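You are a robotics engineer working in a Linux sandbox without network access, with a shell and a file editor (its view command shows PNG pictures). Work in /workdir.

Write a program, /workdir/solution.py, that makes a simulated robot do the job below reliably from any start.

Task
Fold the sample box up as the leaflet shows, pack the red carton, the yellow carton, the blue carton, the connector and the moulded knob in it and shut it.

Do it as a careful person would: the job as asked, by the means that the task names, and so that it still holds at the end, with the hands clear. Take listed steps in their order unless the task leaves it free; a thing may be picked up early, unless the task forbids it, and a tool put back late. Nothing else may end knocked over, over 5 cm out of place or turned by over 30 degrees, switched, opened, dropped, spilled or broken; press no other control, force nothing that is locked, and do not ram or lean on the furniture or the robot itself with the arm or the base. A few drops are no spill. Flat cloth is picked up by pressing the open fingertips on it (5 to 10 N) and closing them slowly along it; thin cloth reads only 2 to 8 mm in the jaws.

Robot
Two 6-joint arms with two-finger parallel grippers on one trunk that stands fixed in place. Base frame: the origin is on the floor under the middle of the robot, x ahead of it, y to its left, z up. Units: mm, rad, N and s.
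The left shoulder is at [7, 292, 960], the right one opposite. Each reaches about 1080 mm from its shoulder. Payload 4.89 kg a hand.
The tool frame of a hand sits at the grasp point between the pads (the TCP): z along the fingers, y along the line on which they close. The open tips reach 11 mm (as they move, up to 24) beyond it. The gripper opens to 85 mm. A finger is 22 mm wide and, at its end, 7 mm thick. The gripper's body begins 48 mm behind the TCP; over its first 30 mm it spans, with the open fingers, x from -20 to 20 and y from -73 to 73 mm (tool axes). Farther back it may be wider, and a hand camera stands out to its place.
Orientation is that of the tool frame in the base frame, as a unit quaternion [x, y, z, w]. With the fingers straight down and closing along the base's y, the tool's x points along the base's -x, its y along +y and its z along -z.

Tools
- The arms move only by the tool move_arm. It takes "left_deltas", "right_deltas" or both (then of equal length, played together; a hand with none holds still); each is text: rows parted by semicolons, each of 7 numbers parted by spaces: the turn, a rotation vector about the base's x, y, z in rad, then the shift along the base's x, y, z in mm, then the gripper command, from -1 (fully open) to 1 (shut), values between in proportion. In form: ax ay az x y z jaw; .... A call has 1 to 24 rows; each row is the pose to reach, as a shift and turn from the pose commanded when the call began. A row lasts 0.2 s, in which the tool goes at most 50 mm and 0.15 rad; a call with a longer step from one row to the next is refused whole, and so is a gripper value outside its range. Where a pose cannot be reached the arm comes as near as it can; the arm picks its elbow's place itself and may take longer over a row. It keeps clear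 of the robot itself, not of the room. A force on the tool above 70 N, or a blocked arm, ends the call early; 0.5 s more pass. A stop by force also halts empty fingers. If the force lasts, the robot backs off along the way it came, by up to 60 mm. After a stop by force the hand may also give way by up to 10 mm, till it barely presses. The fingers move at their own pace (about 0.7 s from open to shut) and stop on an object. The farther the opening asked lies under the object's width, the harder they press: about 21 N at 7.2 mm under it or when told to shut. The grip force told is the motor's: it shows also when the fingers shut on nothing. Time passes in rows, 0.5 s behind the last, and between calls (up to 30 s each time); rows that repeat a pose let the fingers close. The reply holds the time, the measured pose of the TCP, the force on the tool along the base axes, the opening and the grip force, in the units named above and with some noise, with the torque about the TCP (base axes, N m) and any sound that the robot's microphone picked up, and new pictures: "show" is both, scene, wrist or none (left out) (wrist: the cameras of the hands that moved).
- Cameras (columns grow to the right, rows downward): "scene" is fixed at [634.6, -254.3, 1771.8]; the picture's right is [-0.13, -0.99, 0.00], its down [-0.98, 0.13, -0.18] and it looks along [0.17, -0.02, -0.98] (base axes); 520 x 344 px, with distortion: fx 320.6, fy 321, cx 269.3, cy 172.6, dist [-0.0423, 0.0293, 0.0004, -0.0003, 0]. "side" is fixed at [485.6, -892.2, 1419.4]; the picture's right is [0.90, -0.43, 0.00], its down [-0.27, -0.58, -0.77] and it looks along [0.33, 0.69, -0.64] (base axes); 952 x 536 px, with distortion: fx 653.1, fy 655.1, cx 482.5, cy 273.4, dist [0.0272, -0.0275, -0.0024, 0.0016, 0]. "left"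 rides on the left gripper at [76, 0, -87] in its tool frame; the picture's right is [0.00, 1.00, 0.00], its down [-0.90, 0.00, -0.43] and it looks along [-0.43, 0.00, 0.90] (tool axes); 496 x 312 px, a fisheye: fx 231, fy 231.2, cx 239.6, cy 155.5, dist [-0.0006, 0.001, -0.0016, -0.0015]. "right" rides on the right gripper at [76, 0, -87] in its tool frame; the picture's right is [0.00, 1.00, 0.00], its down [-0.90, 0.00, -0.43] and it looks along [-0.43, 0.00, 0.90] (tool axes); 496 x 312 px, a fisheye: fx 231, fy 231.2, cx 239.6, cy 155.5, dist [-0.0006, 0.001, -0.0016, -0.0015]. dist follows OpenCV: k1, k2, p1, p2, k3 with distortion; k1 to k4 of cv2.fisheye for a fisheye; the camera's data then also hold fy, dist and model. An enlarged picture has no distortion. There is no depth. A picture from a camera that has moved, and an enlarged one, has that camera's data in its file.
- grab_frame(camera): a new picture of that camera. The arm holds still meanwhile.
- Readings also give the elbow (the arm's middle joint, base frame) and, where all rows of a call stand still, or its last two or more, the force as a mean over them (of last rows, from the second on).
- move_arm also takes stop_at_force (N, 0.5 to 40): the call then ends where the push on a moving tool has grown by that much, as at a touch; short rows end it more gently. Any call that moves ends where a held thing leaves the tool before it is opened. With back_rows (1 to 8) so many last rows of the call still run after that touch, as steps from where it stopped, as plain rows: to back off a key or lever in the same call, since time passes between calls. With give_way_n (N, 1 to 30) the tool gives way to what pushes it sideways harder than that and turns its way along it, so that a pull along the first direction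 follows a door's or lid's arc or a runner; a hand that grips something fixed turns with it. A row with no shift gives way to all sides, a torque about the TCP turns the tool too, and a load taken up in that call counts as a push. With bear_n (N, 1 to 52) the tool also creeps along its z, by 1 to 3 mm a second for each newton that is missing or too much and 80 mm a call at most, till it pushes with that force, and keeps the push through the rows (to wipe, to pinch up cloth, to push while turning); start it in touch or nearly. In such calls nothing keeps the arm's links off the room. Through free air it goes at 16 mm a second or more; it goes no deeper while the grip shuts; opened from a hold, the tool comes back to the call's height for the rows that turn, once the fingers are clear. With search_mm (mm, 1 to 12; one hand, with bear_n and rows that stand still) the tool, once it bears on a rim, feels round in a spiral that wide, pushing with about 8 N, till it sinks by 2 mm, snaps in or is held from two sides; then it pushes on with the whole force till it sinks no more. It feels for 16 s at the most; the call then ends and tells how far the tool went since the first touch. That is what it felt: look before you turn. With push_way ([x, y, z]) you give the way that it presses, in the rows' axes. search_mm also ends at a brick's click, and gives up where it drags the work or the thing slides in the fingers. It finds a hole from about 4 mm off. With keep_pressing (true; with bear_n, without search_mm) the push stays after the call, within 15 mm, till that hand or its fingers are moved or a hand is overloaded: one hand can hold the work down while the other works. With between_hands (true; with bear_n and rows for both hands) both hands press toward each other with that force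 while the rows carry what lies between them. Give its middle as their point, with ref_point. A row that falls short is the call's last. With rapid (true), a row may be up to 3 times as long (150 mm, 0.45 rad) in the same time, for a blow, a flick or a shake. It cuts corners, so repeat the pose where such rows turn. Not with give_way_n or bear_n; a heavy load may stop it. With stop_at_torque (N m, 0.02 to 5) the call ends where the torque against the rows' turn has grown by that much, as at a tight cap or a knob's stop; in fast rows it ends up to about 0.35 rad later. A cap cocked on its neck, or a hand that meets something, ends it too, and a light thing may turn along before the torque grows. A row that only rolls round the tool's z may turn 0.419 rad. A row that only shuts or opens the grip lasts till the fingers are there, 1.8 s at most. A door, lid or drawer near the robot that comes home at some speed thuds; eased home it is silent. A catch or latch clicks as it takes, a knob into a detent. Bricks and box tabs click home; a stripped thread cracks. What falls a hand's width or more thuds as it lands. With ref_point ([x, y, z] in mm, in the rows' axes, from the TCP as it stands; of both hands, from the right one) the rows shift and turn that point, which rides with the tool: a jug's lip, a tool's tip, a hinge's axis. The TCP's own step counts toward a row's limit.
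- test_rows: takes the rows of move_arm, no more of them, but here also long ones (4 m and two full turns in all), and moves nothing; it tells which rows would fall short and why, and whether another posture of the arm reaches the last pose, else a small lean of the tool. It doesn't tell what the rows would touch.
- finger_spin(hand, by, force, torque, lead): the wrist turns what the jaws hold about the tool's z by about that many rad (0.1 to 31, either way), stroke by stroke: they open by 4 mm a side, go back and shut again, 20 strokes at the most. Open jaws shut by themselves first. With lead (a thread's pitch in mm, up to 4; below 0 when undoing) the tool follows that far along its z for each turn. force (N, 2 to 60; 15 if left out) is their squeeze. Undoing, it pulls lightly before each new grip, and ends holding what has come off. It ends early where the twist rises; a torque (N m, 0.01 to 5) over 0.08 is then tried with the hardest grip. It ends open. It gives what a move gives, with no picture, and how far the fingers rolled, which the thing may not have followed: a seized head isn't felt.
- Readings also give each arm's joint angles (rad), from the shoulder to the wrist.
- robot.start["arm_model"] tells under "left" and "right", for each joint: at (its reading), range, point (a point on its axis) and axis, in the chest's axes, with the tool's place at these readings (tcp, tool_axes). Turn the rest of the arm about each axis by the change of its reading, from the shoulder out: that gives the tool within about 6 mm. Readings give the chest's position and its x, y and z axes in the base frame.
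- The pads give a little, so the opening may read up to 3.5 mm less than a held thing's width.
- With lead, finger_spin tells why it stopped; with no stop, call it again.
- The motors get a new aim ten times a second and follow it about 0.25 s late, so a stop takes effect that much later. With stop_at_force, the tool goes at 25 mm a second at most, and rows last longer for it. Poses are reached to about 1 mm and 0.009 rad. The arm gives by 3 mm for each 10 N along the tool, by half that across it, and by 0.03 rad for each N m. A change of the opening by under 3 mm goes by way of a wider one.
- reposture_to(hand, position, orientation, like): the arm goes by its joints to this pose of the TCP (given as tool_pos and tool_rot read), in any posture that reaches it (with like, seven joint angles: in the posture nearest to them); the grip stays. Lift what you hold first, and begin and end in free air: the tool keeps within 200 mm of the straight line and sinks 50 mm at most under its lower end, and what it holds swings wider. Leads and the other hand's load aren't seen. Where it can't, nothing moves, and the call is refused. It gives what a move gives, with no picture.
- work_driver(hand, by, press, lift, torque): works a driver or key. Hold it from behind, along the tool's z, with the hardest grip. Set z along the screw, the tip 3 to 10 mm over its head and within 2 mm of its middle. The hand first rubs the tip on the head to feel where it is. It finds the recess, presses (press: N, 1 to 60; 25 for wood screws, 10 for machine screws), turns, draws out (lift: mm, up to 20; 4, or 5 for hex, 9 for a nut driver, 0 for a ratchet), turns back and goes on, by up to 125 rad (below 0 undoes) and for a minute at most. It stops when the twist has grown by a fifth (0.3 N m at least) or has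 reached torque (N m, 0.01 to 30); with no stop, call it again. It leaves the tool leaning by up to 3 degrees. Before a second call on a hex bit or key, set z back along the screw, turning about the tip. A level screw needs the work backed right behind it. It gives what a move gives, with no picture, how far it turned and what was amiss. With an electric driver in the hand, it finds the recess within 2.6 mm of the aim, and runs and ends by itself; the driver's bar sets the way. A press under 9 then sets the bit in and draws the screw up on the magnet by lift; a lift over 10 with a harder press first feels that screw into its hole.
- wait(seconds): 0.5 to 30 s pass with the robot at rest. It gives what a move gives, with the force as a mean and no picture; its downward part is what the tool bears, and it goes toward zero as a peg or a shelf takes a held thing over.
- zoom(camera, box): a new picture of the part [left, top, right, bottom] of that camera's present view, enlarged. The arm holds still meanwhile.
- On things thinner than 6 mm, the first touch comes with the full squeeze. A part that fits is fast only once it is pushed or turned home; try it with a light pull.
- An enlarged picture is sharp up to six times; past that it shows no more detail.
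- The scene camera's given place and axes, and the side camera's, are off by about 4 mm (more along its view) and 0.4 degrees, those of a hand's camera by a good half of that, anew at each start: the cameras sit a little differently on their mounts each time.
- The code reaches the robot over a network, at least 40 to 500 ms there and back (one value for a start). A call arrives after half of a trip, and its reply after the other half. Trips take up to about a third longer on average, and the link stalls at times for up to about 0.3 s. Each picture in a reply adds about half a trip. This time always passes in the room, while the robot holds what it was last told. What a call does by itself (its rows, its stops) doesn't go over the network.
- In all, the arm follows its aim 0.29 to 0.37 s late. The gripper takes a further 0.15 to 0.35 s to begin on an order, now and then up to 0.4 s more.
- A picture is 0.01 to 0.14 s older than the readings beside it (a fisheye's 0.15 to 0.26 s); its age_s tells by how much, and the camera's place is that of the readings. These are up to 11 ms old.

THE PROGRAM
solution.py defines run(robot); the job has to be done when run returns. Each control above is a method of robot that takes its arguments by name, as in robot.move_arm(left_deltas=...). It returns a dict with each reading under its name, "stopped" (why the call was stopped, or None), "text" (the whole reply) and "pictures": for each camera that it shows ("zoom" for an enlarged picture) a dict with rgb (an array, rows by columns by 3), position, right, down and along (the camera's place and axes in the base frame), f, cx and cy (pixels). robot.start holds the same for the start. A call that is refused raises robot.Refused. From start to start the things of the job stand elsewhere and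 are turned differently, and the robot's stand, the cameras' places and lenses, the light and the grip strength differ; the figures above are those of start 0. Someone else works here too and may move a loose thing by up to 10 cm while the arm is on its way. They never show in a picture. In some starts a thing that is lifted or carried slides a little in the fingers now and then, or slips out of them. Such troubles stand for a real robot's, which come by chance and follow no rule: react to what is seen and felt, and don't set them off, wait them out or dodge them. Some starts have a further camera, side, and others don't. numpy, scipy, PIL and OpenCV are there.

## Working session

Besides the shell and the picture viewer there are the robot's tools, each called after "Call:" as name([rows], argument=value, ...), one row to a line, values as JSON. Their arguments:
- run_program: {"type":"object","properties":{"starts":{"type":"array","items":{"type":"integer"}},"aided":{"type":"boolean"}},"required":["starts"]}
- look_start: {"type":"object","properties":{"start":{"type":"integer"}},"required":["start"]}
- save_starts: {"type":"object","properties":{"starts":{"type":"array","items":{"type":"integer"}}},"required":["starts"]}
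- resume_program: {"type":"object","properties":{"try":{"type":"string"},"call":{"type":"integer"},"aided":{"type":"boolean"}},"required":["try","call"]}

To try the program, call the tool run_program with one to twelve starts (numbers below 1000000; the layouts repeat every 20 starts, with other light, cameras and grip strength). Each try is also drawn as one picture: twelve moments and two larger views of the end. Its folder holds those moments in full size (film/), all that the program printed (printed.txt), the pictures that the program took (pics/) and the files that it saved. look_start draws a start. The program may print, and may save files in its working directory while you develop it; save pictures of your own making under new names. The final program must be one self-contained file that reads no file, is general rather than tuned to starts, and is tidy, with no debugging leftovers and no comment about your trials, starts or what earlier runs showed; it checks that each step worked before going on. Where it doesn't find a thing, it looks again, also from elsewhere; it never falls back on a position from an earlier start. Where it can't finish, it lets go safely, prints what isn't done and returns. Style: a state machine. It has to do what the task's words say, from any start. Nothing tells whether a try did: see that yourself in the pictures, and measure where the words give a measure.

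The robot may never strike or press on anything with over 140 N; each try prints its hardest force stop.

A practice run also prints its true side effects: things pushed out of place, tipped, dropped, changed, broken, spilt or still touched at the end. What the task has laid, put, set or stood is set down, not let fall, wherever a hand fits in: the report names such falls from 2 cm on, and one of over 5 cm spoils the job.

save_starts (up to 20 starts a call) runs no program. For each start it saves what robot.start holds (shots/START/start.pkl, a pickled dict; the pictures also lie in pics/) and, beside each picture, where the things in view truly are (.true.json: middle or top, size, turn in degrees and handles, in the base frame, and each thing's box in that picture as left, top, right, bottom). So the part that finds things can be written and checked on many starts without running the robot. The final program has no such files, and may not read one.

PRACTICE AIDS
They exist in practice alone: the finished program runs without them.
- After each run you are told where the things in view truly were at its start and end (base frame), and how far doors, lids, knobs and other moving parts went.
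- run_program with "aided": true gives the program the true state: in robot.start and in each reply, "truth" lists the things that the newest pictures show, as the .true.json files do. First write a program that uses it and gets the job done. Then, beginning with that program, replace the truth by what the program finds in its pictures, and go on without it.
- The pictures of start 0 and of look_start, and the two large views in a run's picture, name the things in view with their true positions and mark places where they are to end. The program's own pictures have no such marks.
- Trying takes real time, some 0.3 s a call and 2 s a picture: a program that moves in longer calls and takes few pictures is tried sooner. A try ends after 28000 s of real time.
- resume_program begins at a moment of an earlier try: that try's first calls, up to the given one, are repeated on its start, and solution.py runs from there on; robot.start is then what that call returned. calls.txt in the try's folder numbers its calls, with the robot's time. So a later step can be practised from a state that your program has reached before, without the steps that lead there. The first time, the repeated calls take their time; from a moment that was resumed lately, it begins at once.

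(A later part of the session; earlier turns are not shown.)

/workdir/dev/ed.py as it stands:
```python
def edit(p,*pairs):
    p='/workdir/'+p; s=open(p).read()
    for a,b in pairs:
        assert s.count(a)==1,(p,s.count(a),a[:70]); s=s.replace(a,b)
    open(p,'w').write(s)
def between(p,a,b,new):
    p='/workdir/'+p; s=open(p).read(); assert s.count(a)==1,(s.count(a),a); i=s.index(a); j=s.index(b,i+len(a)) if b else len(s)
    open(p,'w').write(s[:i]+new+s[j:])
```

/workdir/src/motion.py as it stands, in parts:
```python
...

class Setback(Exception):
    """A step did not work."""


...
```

```bash
cd /workdir
cp -r src src_041; for d in runs/041_*; do echo -n "${d#runs/041_}: "; python3 dev/brief.py $d/log.txt | sed 's/{edge[^}]*}//g; s/@[0-9]* L\.[0-9]* / /g; s/ L\.[0-9]* / /g' | tr '\n' ' ' | sed -E 's/Setback\(//g; s/\(the readings are[^}]*\}/}/g; s/ +/ /g; s/(find|make_room|sides|ears|front_wall|turn_round|lid_flaps|back_wall|pack|shut)@[0-9]+/\1/g' | cut -c1-900; echo; done; grep -h '## edge' runs/041_*/log.txt | awk '{printf "%s ",$3}'
```

```text
start0: find calibrate@7 q0.70 err [ 0.3 -0.6] -0.3 make_room sides @40 L.59 ears @62 L.64 front_wall <85 heard: click, click> @89 L.53 turn_round @96 L.57 lid_flaps @121 L.53 back_wall @136 L.69 pack search(v51 right yellow q0.34 err [1.1 0. ] 1) fit(v52 yellow q0.34 err [1.3 0.2] 1) search(v72 right moulded q0.38 err [124.3 -74.4] 0) {HELP thing} @197 L.62 shut <214 stopped in row 2 (right hand): the held thing left the tool> @223 L.41(v78 0.6 0.6 0.2) {end call 224 t657} Ls89 Rs89 LF90 RF90 LB90 RB90 fw89 wt81 iw98 bw87 lid95 tk85 Lw91 Rw87 

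start101: find calibrate@7 q0.76 err [-0.5 -0.6] -0.0 make_room sides @34 L.61 ears @56 L.63 front_wall <79 heard: click, click> @83 L.55 turn_round @90 L.63 lid_flaps @115 L.60 back_wall @130 L.60 pack @190 L.65 shut @215 L.39(v76 0.4 1.3 -0.2) {end call 216 t664} Ls89 Rs89 LF90 RF90 LB89 RB89 fw89 wt77 iw102 bw87 lid94 tk85 Lw91 Rw90 

start102: find calibrate@7 q0.77 err [0.1 0.8] -0.2 make_room <14 right hand out of reach, approached as far as the arm can: row 24 (row 24: joint 3 at its end (1 is at the shoulder); short by 25.> {SETBACK 'a pose is out of reach') [1501, 1018, 1031, 912, 846, 241]} @16 <17 right hand out of reach, approached as far as the arm can: row 3 (row 3: joint 3 at its end (1 is at the shoulder); short by 27.0> {SETBACK 'a pose is out of reach') [1501, 1018, 1031, 912, 846, 241]} @18 <19 right hand out of reach, approached as far as the arm can: row 2 (row 2: joint 3 at its end (1 is at the shoulder); short by 4.0 m> {SETBACK 'a pose is out of reach') [1501, 1018, 1031, 912, 846, 241]} @20 <21 right hand out of reach, approached as far as the arm can: row 3 (row 3: joint 3 at its end (1 is at the shoulder); short by 22.0> {SETBACK 'a pose is out of reach') [1501, 1018, 1031, 912, 846, 241]} @22 <23 right 

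start103: find calibrate@7 q0.74 err [ 0.2 -0.2] 0.2 make_room sides @39 L.57 ears @61 L.67 front_wall <84 heard: click, click> @88 L.66 turn_round <95 stopped in row 3 (right hand): the held thing left the tool> @96 L.57 lid_flaps <102 stopped in row 3 (left hand): the force on the tool passed its limit at 70 N } <110 stopped in row 3 (left hand): the force on the tool passed its limit at 70 N } <118 stopped in row 3 (left hand): the force on the tool passed its limit at 70 N } <126 stopped in row 3 (left hand): the force on the tool passed its limit at 70 N } <134 stopped in row 2 (left hand): the force on the tool passed its limit at 70 N } {end call 134 t364} Ls89 Rs89 LF90 RF90 LB79 RB79 fw89 wt89 iw90 

start104: find calibrate@6 q0.79 err [-0.1 -1.1] -0.5 make_room sides @33 L.53 ears @55 L.56 front_wall <78 heard: click, click> @82 L.62 turn_round @89 L.63 lid_flaps @114 L.62 back_wall G(v41 76 ok [-0.4 0. ]) @129 L.81 pack fit(v69 moulded q0.34 err [0.2 0.5] 0) @189 L.76 shut <199 stopped in row 17 (right hand): the held thing left the tool> {end call 216 t646} Ls89 Rs89 LF90 RF90 LB89 RB89 fw89 wt80 iw99 bw87 lid94 tk86 Lw92 Rw88 

start105: find calibrate@7 q0.75 err [-0.1 -0.4] -0.5 make_room sides @33 L.60 ears @55 L.64 front_wall <74 stopped in row 1 (left hand): the force on the tool passed its limit at 70 N } @79 <80 stopped in row 11 (right hand): the force on the tool passed its limit at 75 N } @81 <82 stopped in row 5 (left hand): the held thing left the tool> L.13(v30 -62.5 195.3 2.3) {HELP pose} {HELP folds {'front': 90.7, 'top': 55.7, 'inner': 122.2}} G(v31 2562 MOVED [29. 40.3]) {SETBACK 'the box seems to have moved') [1501, 1140, 1076, 1055, 915]} @85 L.23(v32 0.5 -0.7 -0.1) {HELP folds {'front': 51.6, 'top': 32.0, 'inner': 72.3}} {SETBACK 'nothing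 bears the hand where it presses') [1501, 1170, 254]} @111 L.38(v36 -0.2 -9.7 0.2) {HELP pose} {HELP folds {'front': 16.9}} {SETBACK 'nothing bears the hand where it presses') [1501, 1170, 254]} {end call 128 t350} Ls80 Rs75 LF76 RF62 LB79 RB81 fw17 wt28 iw69 

start106: find calibrate@7 q0.73 err [ 0.2 -1. ] 0.1 make_room sides @34 L.61 ears @56 L.60 front_wall <71 stopped in row 3 (right hand): the held thing left the tool> <76 stopped in row 1 (left hand): the force on the tool passed its limit at 70 N } {HELP folds {'front': 89.6, 'top': 72.0, 'inner': 106.5}} <94 stopped in row 1 (left hand): the force on the tool passed its limit at 70 N } <116 heard: click, click stops so far: 2, the hardest at 70 N> @120 L.64 turn_round @127 L.72 lid_flaps @160 L.60 back_wall @175 L.70 pack fit(v57 yellow q0.11 err [-24.5 -30.4] 0) {HELP thing} fit(v75 moulded q0.28 err [-0.1 0.7] 0) {HELP thing} search(v76 right moulded q0.43 err [130.9 -69.4] 0) {HELP thing} @235 L.72 shut @241 L.64(v80 -0.2 2.5 0.1) @260 L.31(v82 -0.6 1.1 0.3) {end call 261 t706} Ls89 Rs89 LF90 RF90 LB89 RB89 fw89 wt82 iw97 bw87 lid93 tk86 Lw89 Rw90 

start107: find calibrate@6 q0.72 err [-0.2 0.6] -0.3 make_room sides @39 L.63 ears @61 L.46 front_wall <84 heard: click, click> @88 L.55 turn_round @95 L.54 lid_flaps @120 L.48 back_wall @135 L.61 pack {SETBACK 'the red carton is not in the jaws') [1501, 1314, 1264]} search(v73 right moulded q0.36 err [140.8 -47.4] 0) {HELP thing} fit(v75 moulded q0.18 err [0.1 0.5] 0) {HELP thing} @205 L.60 shut {end call 231 t647} Ls89 Rs89 LF90 RF90 LB89 RB89 fw89 wt80 iw99 bw86 lid93 tk86 Lw90 Rw88 

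start110: find calibrate@7 q0.78 err [-0.1 -0.8] 0.1 make_room @22 sides @50 L.67 ears @72 L.69 front_wall <86 stopped in row 6 (right hand): the held thing left the tool> <96 heard: click, click> @100 L.75 turn_round @107 L.65 lid_flaps @132 L.78 back_wall G(v46 89 ok [-0.8 -0.1]) @147 L.72 pack @209 L.72 shut @228 L.57(v79 -0.3 3.4 0.0) {HELP pose} {end call 229 t691} Ls89 Rs89 LF90 RF90 LB89 RB89 fw89 wt81 iw98 bw87 lid93 tk86 Lw89 Rw89 

start14: find calibrate@6 q0.70 err [-0.1 -0.3] -0.2 make_room sides @40 L.61 ears @62 L.54 front_wall <76 stopped in row 6 (right hand): the held thing left the tool> <77 stopped in row 1 (right hand): the held thing left the tool> <87 heard: click, click> @91 L.58 turn_round @98 L.64 lid_flaps @123 L.53 back_wall @138 L.67 pack @162 L.63(v56 0.5 2.9 0.1) @174 L.65(v62 0.5 3. 0.2) {HELP pose} @186 L.61(v68 0.3 2.9 0.0) fit(v71 moulded q0.24 err [0.3 1.6] 0) {HELP thing} search(v72 right moulded q0.41 err [4.1 1. ] 0) fit(v73 moulded q0.41 err [4.1 1. ] 0) @198 L.71(v74 0.6 2.9 0.1) {HELP pose} shut @204 L.68(v76 0.5 3.1 -0.2) {HELP pose} {end call 224 t619} Ls89 Rs89 LF90 RF90 LB89 RB89 fw89 wt78 iw100 bw87 lid94 tk86 Lw88 Rw87 

start15: find calibrate@6 q0.75 err [ 0.2 -0.1] 0.1 make_room @21 sides <32 stopped in row 3 (right hand): the force on the tool passed its limit at 70 N } <40 stopped in row 4 (right hand): the force on the tool passed its limit at 70 N } <48 stopped in row 4 (right hand): the force on the tool passed its limit at 70 N } @73 L.65 ears @95 L.55 front_wall <118 heard: click, click stops so far: 3, the hardest at 70 N> @122 L.66 turn_round @129 L.71 lid_flaps @154 L.74 back_wall G(v52 42 ok [-0.1 -0.3]) @169 L.72 pack fit(v80 moulded q0.25 err [ 0.1 -0.4] 0) {HELP thing} search(v81 right moulded q0.38 err [124.4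 -72.2] 0) {HELP thing} fit(v82 moulded q0.37 err [4.7 1.3] 0) @230 L.77 shut {end call 256 t746} Ls89 Rs89 LF90 RF90 LB89 RB89 fw89 wt79 iw99 bw87 lid93 tk86 Lw87 Rw91 

start19: find calibrate@6 q0.76 err [0.1 0.1] 0.4 make_room sides @32 L.63 ears @54 L.68 front_wall <73 stopped in row 1 (left hand): the force on the tool passed its limit at 70 N } {HELP folds {'front': 51.8, 'top': 32.6, 'inner': 69.7}} <91 stopped in row 1 (left hand): the force on the tool passed its limit at 70 N } {SETBACK 'the tabs have not clicked home') [1501, 1178]} @117 L.37(v34 0.3 0.3 0.8) {HELP folds {('ear', 1, -1): 61.3, 'front': 13.8, 'top': 32.5}} {SETBACK 'nothing bears the hand where it presses') [1501, 1170, 254]} @143 L.34(v38 1.1 -4. 0.2) {HELP pose} {HELP folds {'inner': 66.7}} {SETBACK 'nothing bears the hand where it presses') [1501, 1170, 254]} {end call 160 t471} Ls92 Rs79 LF83 RF62 LB83 RB79 wt29 iw64 

q1.00 q0.60 q1.00 q0.51 q1.00 q0.50 q1.00 q0.52 q1.00 q0.41 q1.00 q0.59 q1.00 q0.43 q0.93 q0.44 q1.00 q0.38 q1.00 q0.48 q1.00 q0.47 q1.00 q0.42 
```

```bash
cd /workdir && f(){ grep -E "^($2) |^## ($2) " runs/041_start$1/log.txt | sed -E 's/ q6 -?[0-9]+//g; s/\(the readings are[^|]*//; s/ +/ /g; s/LF.*fw/fw/' | cut -c1-210; echo; }; f 103 '97|98|99|100|101|102'; f 15 '28|29|30|31|32|51|52|53|54|55|56'; f 105 '66|67|68|69|70|71|72|73|74|75'; f 19 '69|70|71|72|73';  f 0 '76|77|78|79|80|81|82|83|84|85'; grep -h "make_room edge" runs/041_start{103,15}/log.txt | cut -c1-120
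```

```text
97 move t 279.7 l p[621.8 -70.2 901.3] F[-0.3 -0.2 -0.6] w0.0 r p[ 622.6 -284.2 901.2] F[ 0.4 0.4 -0.8] w0.0 | Ls89 Rs89 fw89 wt89 iw90
98 move t 281.0 l p[621.8 -70.1 901.3] F[-0.1 -0.3 0.1] w0.0 r p[ 622.6 -284. 901.1] F[ 0.2 0. -0.3] w0.0 | Ls89 Rs89 fw89 wt89 iw90
## 98 look v34 q0.57 err [-0.4 0.5] 0.1 z739.6 | seen Ls87 Rs88 fw89 wt89 iw90 cpu0.2
99 move t 285.9 l p[571.7 -23.7 714.7] F[-0.5 -0.3 0.6] w0.0 r p[ 608. -183.8 794.6] F[-0.5 -1.1 0.2] w0.0 | Ls89 Rs89 fw89 wt89 iw90
## 99 guard v35 gain -4613 ok true shift [ 0.4 -0.5]
100 move t 287.6 r p[ 608.4 -180.8 747.8] F[ 0. -0.4 -0.3] w0.0 | Ls89 Rs89 fw89 wt89 iw90
101 move t 289.7 r p[ 608.8 -180.6 742.8] F[-9.1 -1.3 38.4] w0.0 | Ls89 Rs89 fw89 wt89 iw90
102 move t 290.9 l p[571.5 -24. 698.8] F[-1.3 1.7 -0.9] w6.0 stopped in row 3 (left hand): the force on the tool passed its limit at 70 N | Ls89 Rs89 fw89 wt89 iw90

28 move t 81.8 l p[611.7 -96.8 899.3] F[ 0. 0.4 -0.3] w0.0 r p[ 614.8 -312.7 900.8] F[-0.2 0.4 -0.1] w0.0 | 
## 28 look v21 q0.73 err [-0. -0.3] -0.2 z739.9 | seen | true cpu0.1
29 move t 86.8 l p[ 630.6 -176.9 795. ] F[ 0.7 -0.1 -0.2] w0.0 r p[ 569.9 -349.3 712.8] F[ 0.3 -0.4 -0.4] w0.0 | 
## 29 guard v22 gain -2631 ok true shift [0. 0.3]
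30 move t 88.6 l p[ 629.6 -176.4 748.5] F[0.2 0.3 0.6] w0.0 | 
31 move t 90.8 l p[ 630.3 -176.6 743. ] F[-9.4 5.5 37.8] w0.0 | 
32 move t 92.2 r p[ 568.9 -349.2 683.2] F[-2.6 0.1 1.3] w0.0 stopped in row 3 (right hand): the force on the tool passed its limit at 70 N | 
51 move t 135.0 l p[ 634.6 -160.3 847.8] F[ 0.6 0.3 -0.7] w0.0 r p[ 569.7 -371.8 847.2] F[ 0. -0.3 0.2] w0.0 stops so far: 3, the hardest at 70 N | 
52 move t 139.0 l p[613.8 -80.5 900.1] F[-0.3 -0.2 0.7] w0.0 r p[ 619.1 -297.8 901.5] F[-0.2 -0.1 1.2] w0.0 stops so far: 3, the hardest at 70 N | 
## 52 look v27 q0.75 err [ 0.3 -0.4] 0.6 z739.9 | seen | true cpu0.2
53 move t 142.2 l p[680. -91.5 796.8] F[ 1. -0.7 0.6] w0.0 r p[ 700.2 -304.2 795.3] F[-0.4 0.3 0.5] w0.0 stops so far: 3, the hardest at 70 N | 
## 53 guard v28 gain -3852 ok true shift [-0.3 0.4]
54 move t 143.9 l p[677.8 -92.6 750.1] F[-0.4 -0.8 1. ] w0.0 r p[ 698.5 -301.3 750.3] F[-0.2 1.1 -0.4] w0.0 stops so far: 3, the hardest at 70 N | 
55 move t 146.1 l p[677.7 -92.2 742.3] F[-3. 4. 19.] w0.0 r p[ 698.5 -301.4 742.4] F[-4.7 -1.4 19.6] w0.0 stops so far: 3, the hardest at 70 N | 
56 move t 147.4 l p[685.5 -98.1 742.4] F[-5.5 4.3 19.7] w0.0 r p[ 687.6 -308.1 742.4] F[ 6.3 4.3 18.9] w0.0 stops so far: 3, the hardest at 70 N | 

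66 move t 205.1 r p[ 608.3 -194.9 818.9] F[-2.1 0.3 -0.5] w0.1 | Ls90 Rs77 fw80 wt8 iw7
67 move t 208.8 r p[ 652.3 -195.4 788.4] F[-4.7 -0.1 7.3] w0.1 | Ls87 Rs78 fw92 wt36 iw53
68 move t 210.3 r p[ 631.1 -195.2 787.1] F[0.7 0. 3.9] w44.2 | Ls87 Rs80 fw85 wt42 iw57
69 move t 212.3 r p[ 633.2 -195.2 772.9] F[ 0.2 -0.4 7.8] w33.6 | Ls87 Rs81 fw87 wt36 iw87
70 move t 214.7 r p[ 630.8 -195.2 765.5] F[ 5.3 0.9 11.3] w23.1 | Ls87 Rs84 fw89 wt36 iw107
71 move t 216.1 r p[ 626.4 -195.1 761.5] F[10.5 -0.3 9.9] w18.0 | Ls87 Rs85 fw89 wt43 iw115
72 move t 218.5 r p[ 622.5 -195. 757.6] F[4.1 0.4 3.3] w9.1 | Ls87 Rs87 fw91 wt58 iw122
73 move t 220.2 r p[ 622.6 -195. 757.4] F[-1.2 -1.3 25.4] w9.1 | Ls87 Rs87 fw91 wt59 iw120
74 move t 221.4 l p[695.3 -81.8 741.7] F[-1.2 -3.1 3. ] w20.8 stopped in row 1 (left hand): the force on the tool passed its limit at 70 N | Ls87 Rs87 fw91 wt60 iw120
75 move t 222.9 l p[696.3 -78.6 786.9] F[ 0.4 0.5 -0.1] w25.7 stops so far: 1, the hardest at 70 N | Ls87 Rs87 fw91 wt60 iw120

69 move t 233.7 r p[ 631.6 -251. 771.7] F[ 5. -0.3 23.3] w27.1 | Ls87 Rs81 fw89 wt23 iw106
70 move t 235.9 r p[ 628.1 -251.1 766.5] F[11.8 1.3 16.2] w21.2 | Ls87 Rs84 fw89 wt30 iw115
71 move t 238.6 r p[ 623.4 -250.8 760.8] F[1.7 4.8 7.6] w11.6 | Ls87 Rs86 fw91 wt47 iw124
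72 move t 240.5 r p[ 622.2 -251.2 759.3] F[-1.6 -1.1 27.8] w9.0 | Ls87 Rs87 fw91 wt58 iw121
73 move t 242.1 l p[ 693.3 -133.3 742.5] F[-1.2 0.4 1.3] w24.5 stopped in row 1 (left hand): the force on the tool passed its limit at 70 N | Ls87 Rs87 fw91 wt60 iw120

76 move t 230.1 r p[ 635.6 -220.6 771.5] F[ 1.8 -1. 9.4] w34.5 | Ls87 Rs81 fw91 wt32 iw90
77 move t 232.4 r p[ 630.4 -220.7 763.3] F[ 4.5 4.6 11.2] w24.3 | Ls87 Rs84 fw89 wt36 iw108
78 move t 234.2 r p[ 625.6 -221.1 756.7] F[7.1 1.9 7.9] w16.3 | Ls87 Rs86 fw90 wt47 iw116
79 move t 235.9 r p[ 622.3 -221.1 754.3] F[2. 3.2 4.3] w9.2 | Ls87 Rs87 fw91 wt58 iw121
80 move t 237.6 r p[ 622.4 -221.2 750. ] F[-3.3 0.3 14.7] w9.2 | Ls87 Rs87 fw91 wt60 iw120
81 move t 240.0 l p[ 698.2 -106.9 739.8] F[-3.7 3.4 23.5] w30.9 | Ls87 Rs87 fw91 wt60 iw119
82 move t 242.3 l p[ 694.7 -102.9 828.1] F[0.5 0.7 0.3] w25.0 | Ls87 Rs87 fw91 wt60 iw119
83 move t 245.0 l p[ 625.3 -144.9 796.4] F[ 0.7 -0.5 0.6] w0.1 | Ls88 Rs88 fw91 wt61 iw119
84 move t 248.2 r p[ 622.6 -221.9 749. ] F[0.4 0. 0.8] w9.5 | Ls87 Rs87 fw91 wt58 iw120
85 move t 250.2 l p[ 626.8 -145. 784.6] F[-7.5 5.4 40.7] w0.1 heard: click, click | Ls89 Rs89 fw91 wt84 iw96

## ---- call 12 t31 make_room edge [ 590.8 -214.3  739.6] -90.3 (np.float64(-368.0), np.float64(341.0))
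## ---- call 11 t31 make_room edge [ 591.7 -239.3  739.9] -89.7 (np.float64(-395.0), np.float64(311.0))
## ---- call 21 t58 make_room edge [ 591.7 -239.3  739.9] -89.7 (np.float64(-395.0), np.float64(311.0))
```

```bash
cd /workdir && f(){ grep -E "^($2) |^## ($2) " runs/041_start$1/log.txt | sed -E 's/ q6 -?[0-9]+//g; s/\(the readings are[^|]*//; s/ +/ /g; s/LF.*fw/fw/' | cut -c1-200; echo; }; f 105 '63|64|65|76|77|78|79|80|81'; f 0 '70|71|72'; grep -h -B8 -A3 "not in the jaws" runs/041_start107/log.txt | sed -E 's/ q6 -?[0-9]+//g; s/ +/ /g; s/\|.*//' | cut -c1-170;  grep -h -B4 -A8 "fit v57" runs/041_start106/log.txt | sed -E 's/ q6 -?[0-9]+//g; s/ +/ /g; s/\|.*//' | cut -c1-170; for d in runs/041_*; do grep -B1 -A1 "click, click" $d/log.txt | sed -E 's/ q6 -?[0-9]+//g; s/ +/ /g; s/\|.*fw/fw/; s/move t [0-9.]+//; s/stops so.*N//' | cut -c1-100 | tr '\n' ';' ; echo; done
```

```text
63 move t 197.0 l p[695.6 -74.7 799.7] F[0.2 0.1 0.5] w32.6 r p[ 510.4 -195.8 745.5] F[1.3 0.7 0.3] w0.1 | Ls75 Rs81 LF79 RF78 LB81 RB82
## 63 guard v29 gain -1311 ok true shift [0.4 1.4]
64 move t 199.3 l p[694.7 -79.2 745.6] F[1.6 0.5 2. ] w2.7 | Ls87 Rs81 LF79 RF78 LB81 RB82
65 move t 201.4 l p[694.9 -79.3 745.5] F[-7.2 4.6 29.1] w2.7 | Ls87 Rs81 LF79 RF78 LB81 RB82
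76 move t 224.1 r p[ 623. -195.2 757.2] F[0.8 0.4 0.8] w9.1 stopped in row 3 (right hand): the force on the tool changed by as much as was asked; the commanded pose now lies on the row's line, as far 
77 move t 226.2 r p[ 623.4 -195.1 757.8] F[0.4 0.5 2.4] w22.3 stops so far: 1, the hardest at 70 N | Ls87 Rs87 fw88 wt48 iw106
78 move t 227.6 r p[ 623.1 -195.1 802.3] F[ 0.2 0.4 -0.5] w22.6 stops so far: 1, the hardest at 70 N | Ls87 Rs87 fw88 wt46 iw104
79 move t 228.9 l p[696.4 -79. 850.2] F[-0.6 -0.1 0.3] w25.7 r p[ 623.3 -195.3 850. ] F[-0.4 0.7 -0.6] w23.2 stops so far: 1, the hardest at 70 N | Ls87 Rs87 fw87 wt44 iw102
80 move t 231.6 l p[700.8 -89.2 892.7] F[ 5.2 -5. -0.1] w15.1 r p[ 684.5 -248.2 898.1] F[-4.4 5.6 -0.3] w27.5 stopped in row 11 (right hand): the force on the tool passed its limit at 75 N | Ls87 Rs87
81 move t 232.9 l p[700.4 -90.4 893.4] F[ 5. -6.3 -0.1] w5.4 r p[ 683.4 -247. 898.5] F[-4.4 6. -1.6] w26.4 stops so far: 2, the hardest at 75 N | Ls87 Rs87 fw90 wt47 iw122

70 move t 213.7 l p[ 697.5 -101. 799.1] F[-0.4 -0.6 0.1] w32.5 r p[ 510. -217.9 746.2] F[-0.5 -0.3 0.1] w0.0 | Ls75 Rs81 LF84 RF78 LB81 RB79
## 70 guard v31 gain -1233 ok true shift [0.6 0.6]
71 move t 216.1 l p[ 696.8 -106.4 744.9] F[ 1.4 -0.3 -0.3] w3.0 | Ls87 Rs81 LF84 RF78 LB81 RB79
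72 move t 218.1 l p[ 697.4 -106.7 742.2] F[-5.6 5.4 29.9] w3.0 | Ls87 Rs81 LF84 RF78 LB81 RB79

137 move t 394.9 l p[ 437.8 193. 1000.3] F[-0.5 0.2 -0.5] w0.0 
138 move t 398.4 r p[ 804.7 -488.1 948.8] F[-0.6 0.3 1. ] w60.3 
## 138 search v45 right q0.63 red carton [ 835.5 -490.9 740. ] size (42, 30, 17) err [0.5 0.1] -2 tilt 0
## 138 fit v46 q0.63 red carton [ 835.8 -491. 739.7] size (42, 30, 17) err [ 0.8 -0. ] -2 tilt 0
139 move t 401.9 r p[ 836.7 -491.3 804. ] F[-0.3 1.4 0.2] w49.8 
## 139 fit v47 q0.61 red carton [ 836.4 -490.3 739.7] size (42, 30, 17) err [1.4 0.7] 1 tilt 0
140 move t 403.6 r p[ 836.2 -489.9 744.3] F[ 0.2 -0.4 -0.9] w49.8 
141 move t 405.3 r p[ 836.4 -490. 743.1] F[-0.3 0.5 0.3] w0.3 
## SETBACK Setback('the red carton is not in the jaws') [1501, 1314, 1264]
142 move t 406.9 r p[ 836.2 -490. 743.7] F[-0.2 0.2 1.5] w42.5 
143 move t 408.2 r p[ 835.6 -490.3 788.6] F[0.4 0.1 0.4] w42.5 
144 move t 409.8 l p[ 437.8 192.8 1000.4] F[0.1 0.6 0.4] w0.0 r p[ 835.6 -490.6 926.9] F[0. 0. 0.4] w42.5 
190 move t 522.2 r p[ 786. -405.2 949.2] F[ 0.6 -0.4 -0.2] w59.5 stops so far: 2, the hardest at 70 N 
## 190 search v55 right q0.42 yellow carton [ 814.4 -401.6 740. ] size (42, 30, 17) err [0.4 0.4] 1 tilt 0
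## 190 fit v56 q0.42 yellow carton [ 814.5 -401.6 739.6] size (42, 30, 17) err [0.5 0.4] 1 tilt 0
191 move t 525.1 r p[ 811.3 -399.9 801.5] F[ 0.1 -0.4 -0.5] w49.8 stops so far: 2, the hardest at 70 N 
## 191 fit v57 q0.11 yellow carton [ 820.5 -391.4 739.6] size (30, 17, 42) err [-24.5 -30.4] 0 tilt 0
## HELP thing
192 move t 527.2 r p[ 849.7 -361.2 748.3] F[-0.5 -0.3 -0.2] w49.8 stops so far: 2, the hardest at 70 N 
193 move t 529.0 r p[ 849.5 -361. 747.7] F[-0.4 0.9 -0.1] w29.0 stops so far: 2, the hardest at 70 N 
194 move t 532.8 r p[ 685.4 -171.3 804.3] F[-0.2 -0.2 0.2] w29.0 stops so far: 2, the hardest at 70 N 
195 move t 534.0 r p[ 684.3 -171. 775. ] F[-0.1 -0.4 0. ] w29.0 stops so far: 2, the hardest at 70 N 
196 move t 536.2 r p[ 684.9 -171.9 750.2] F[ 0.4 0.7 -0.3] w29.0 stopped in row 7 (right hand): the force on the tool changed by as much as was asked; the commanded pose 
197 move t 538.2 r p[ 684.9 -171.9 751. ] F[-0.3 0.4 -0.2] w38.1 stops so far: 2, the hardest at 70 N 
198 move t 540.0 r p[ 683.8 -174.9 931.8] F[-0.2 0.2 1.2] w38.1 stops so far: 2, the hardest at 70 N 
84  r p[ 622.6 -221.9 749. ] F[0.4 0. 0.8] w9.5 fw91 wt58 iw120;85  l p[ 626.8 -145. 784.6] F[-7.5 5.4 40.7] w0.1 heard: click, click fw91 wt84 iw96;86  l p[ 627. -145.1 784.2] F[-5.7 4. 46.2] w0.1 fw91 wt89 iw92;
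78  r p[ 624.1 -199.9 758.4] F[-0.8 0.8 0.8] w11.5 fw90 wt52 iw121;79  l p[ 625.3 -122.6 784.7] F[-6.3 4.5 38.9] w0.0 heard: click, click fw91 wt84 iw96;80  l p[ 625.7 -122.7 784.2] F[-8.4 5.8 47.1] w0.0 fw91 wt89 iw92;

83  r p[ 628.1 -204.6 759.5] F[-0.3 -0.1 0.6] w10.3 fw91 wt53 iw122;84  l p[ 627.1 -132.9 784.5] F[-6.1 5.7 40.8] w0.0 heard: click, click fw91 wt84 iw96;85  l p[ 627.3 -133. 784.1] F[-7. 4.2 45.1] w0.0 fw91 wt87 iw93;
77  r p[ 624.3 -244.8 757.1] F[0. 0. 0.9] w10.0 fw91 wt55 iw122;78  l p[ 627.1 -167.2 784.9] F[-4.6 3.5 39.3] w0.0 heard: click, click fw90 wt81 iw100;79  l p[ 627.2 -167.4 784.6] F[-3.4 7. 45.5] w0.0 fw90 wt85 iw96;

115  r p[ 628.2 -212. 754.1] F[1. 1. 0.1] w9.4  fw90 wt77 iw104;116  l p[ 631.1 -134.5 784.5] F[-9.6 3.5 42.5] w0.1 heard: click, click  fw90 wt83 iw97;117  l p[ 631.3 -134.6 784.2] F[-8.5 2.7 47.1] w0.1  fw90 wt85 iw95;
83  r p[ 625.6 -225.6 759.5] F[-0.1 1. -0.3] w10.0 fw91 wt55 iw121;84  l p[ 628.2 -146.6 784.7] F[-5.9 5.1 37.9] w0.0 heard: click, click fw91 wt85 iw96;85  l p[ 628.4 -146.7 784.3] F[-5.3 4.7 45.8] w0.0 fw91 wt88 iw93;
95  r p[ 673. -172.5 755. ] F[ 0.3 -0.7 0.3] w10.0 fw91 wt55 iw122;96  l p[674.2 -92.4 784.6] F[-7.4 5.7 38.9] w0.0 heard: click, click fw91 wt82 iw98;97  l p[674.2 -92.6 784.5] F[-5.9 4.1 47.3] w0.0 fw91 wt84 iw97;
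86  r p[ 621.8 -202.4 752.7] F[-0.3 0.3 0.7] w9.3 fw91 wt58 iw121;87  l p[ 622.5 -122.1 784.8] F[-6.2 5.3 40.7] w0.3 heard: click, click fw91 wt81 iw99;88  l p[ 622.6 -122.2 784.7] F[-8. 4.4 46.4] w0.3 fw91 wt84 iw97;
117  r p[ 624.3 -235.8 760.4] F[0. 0.6 0.9] w9.3  fw91 wt58 iw121;118  l p[ 627.1 -160.6 784.9] F[-4. 4.3 39.8] w0.0 heard: click, click  fw90 wt81 iw100;119  l p[ 627.2 -160.7 784.5] F[-5.2 5.1 45.6] w0.0  fw91 wt84 iw97;
```

```bash
cd /workdir && ls && wc -l src/*.py
```

```text
b.sh
bx.sh
dev
lg.sh
mk.sh
pics
runs
shots
solution.py
src
src_041
start0
summ.py
  607 src/job.py
   99 src/model.py
  254 src/motion.py
  107 src/paths.py
  331 src/vision.py
 1398 total
```

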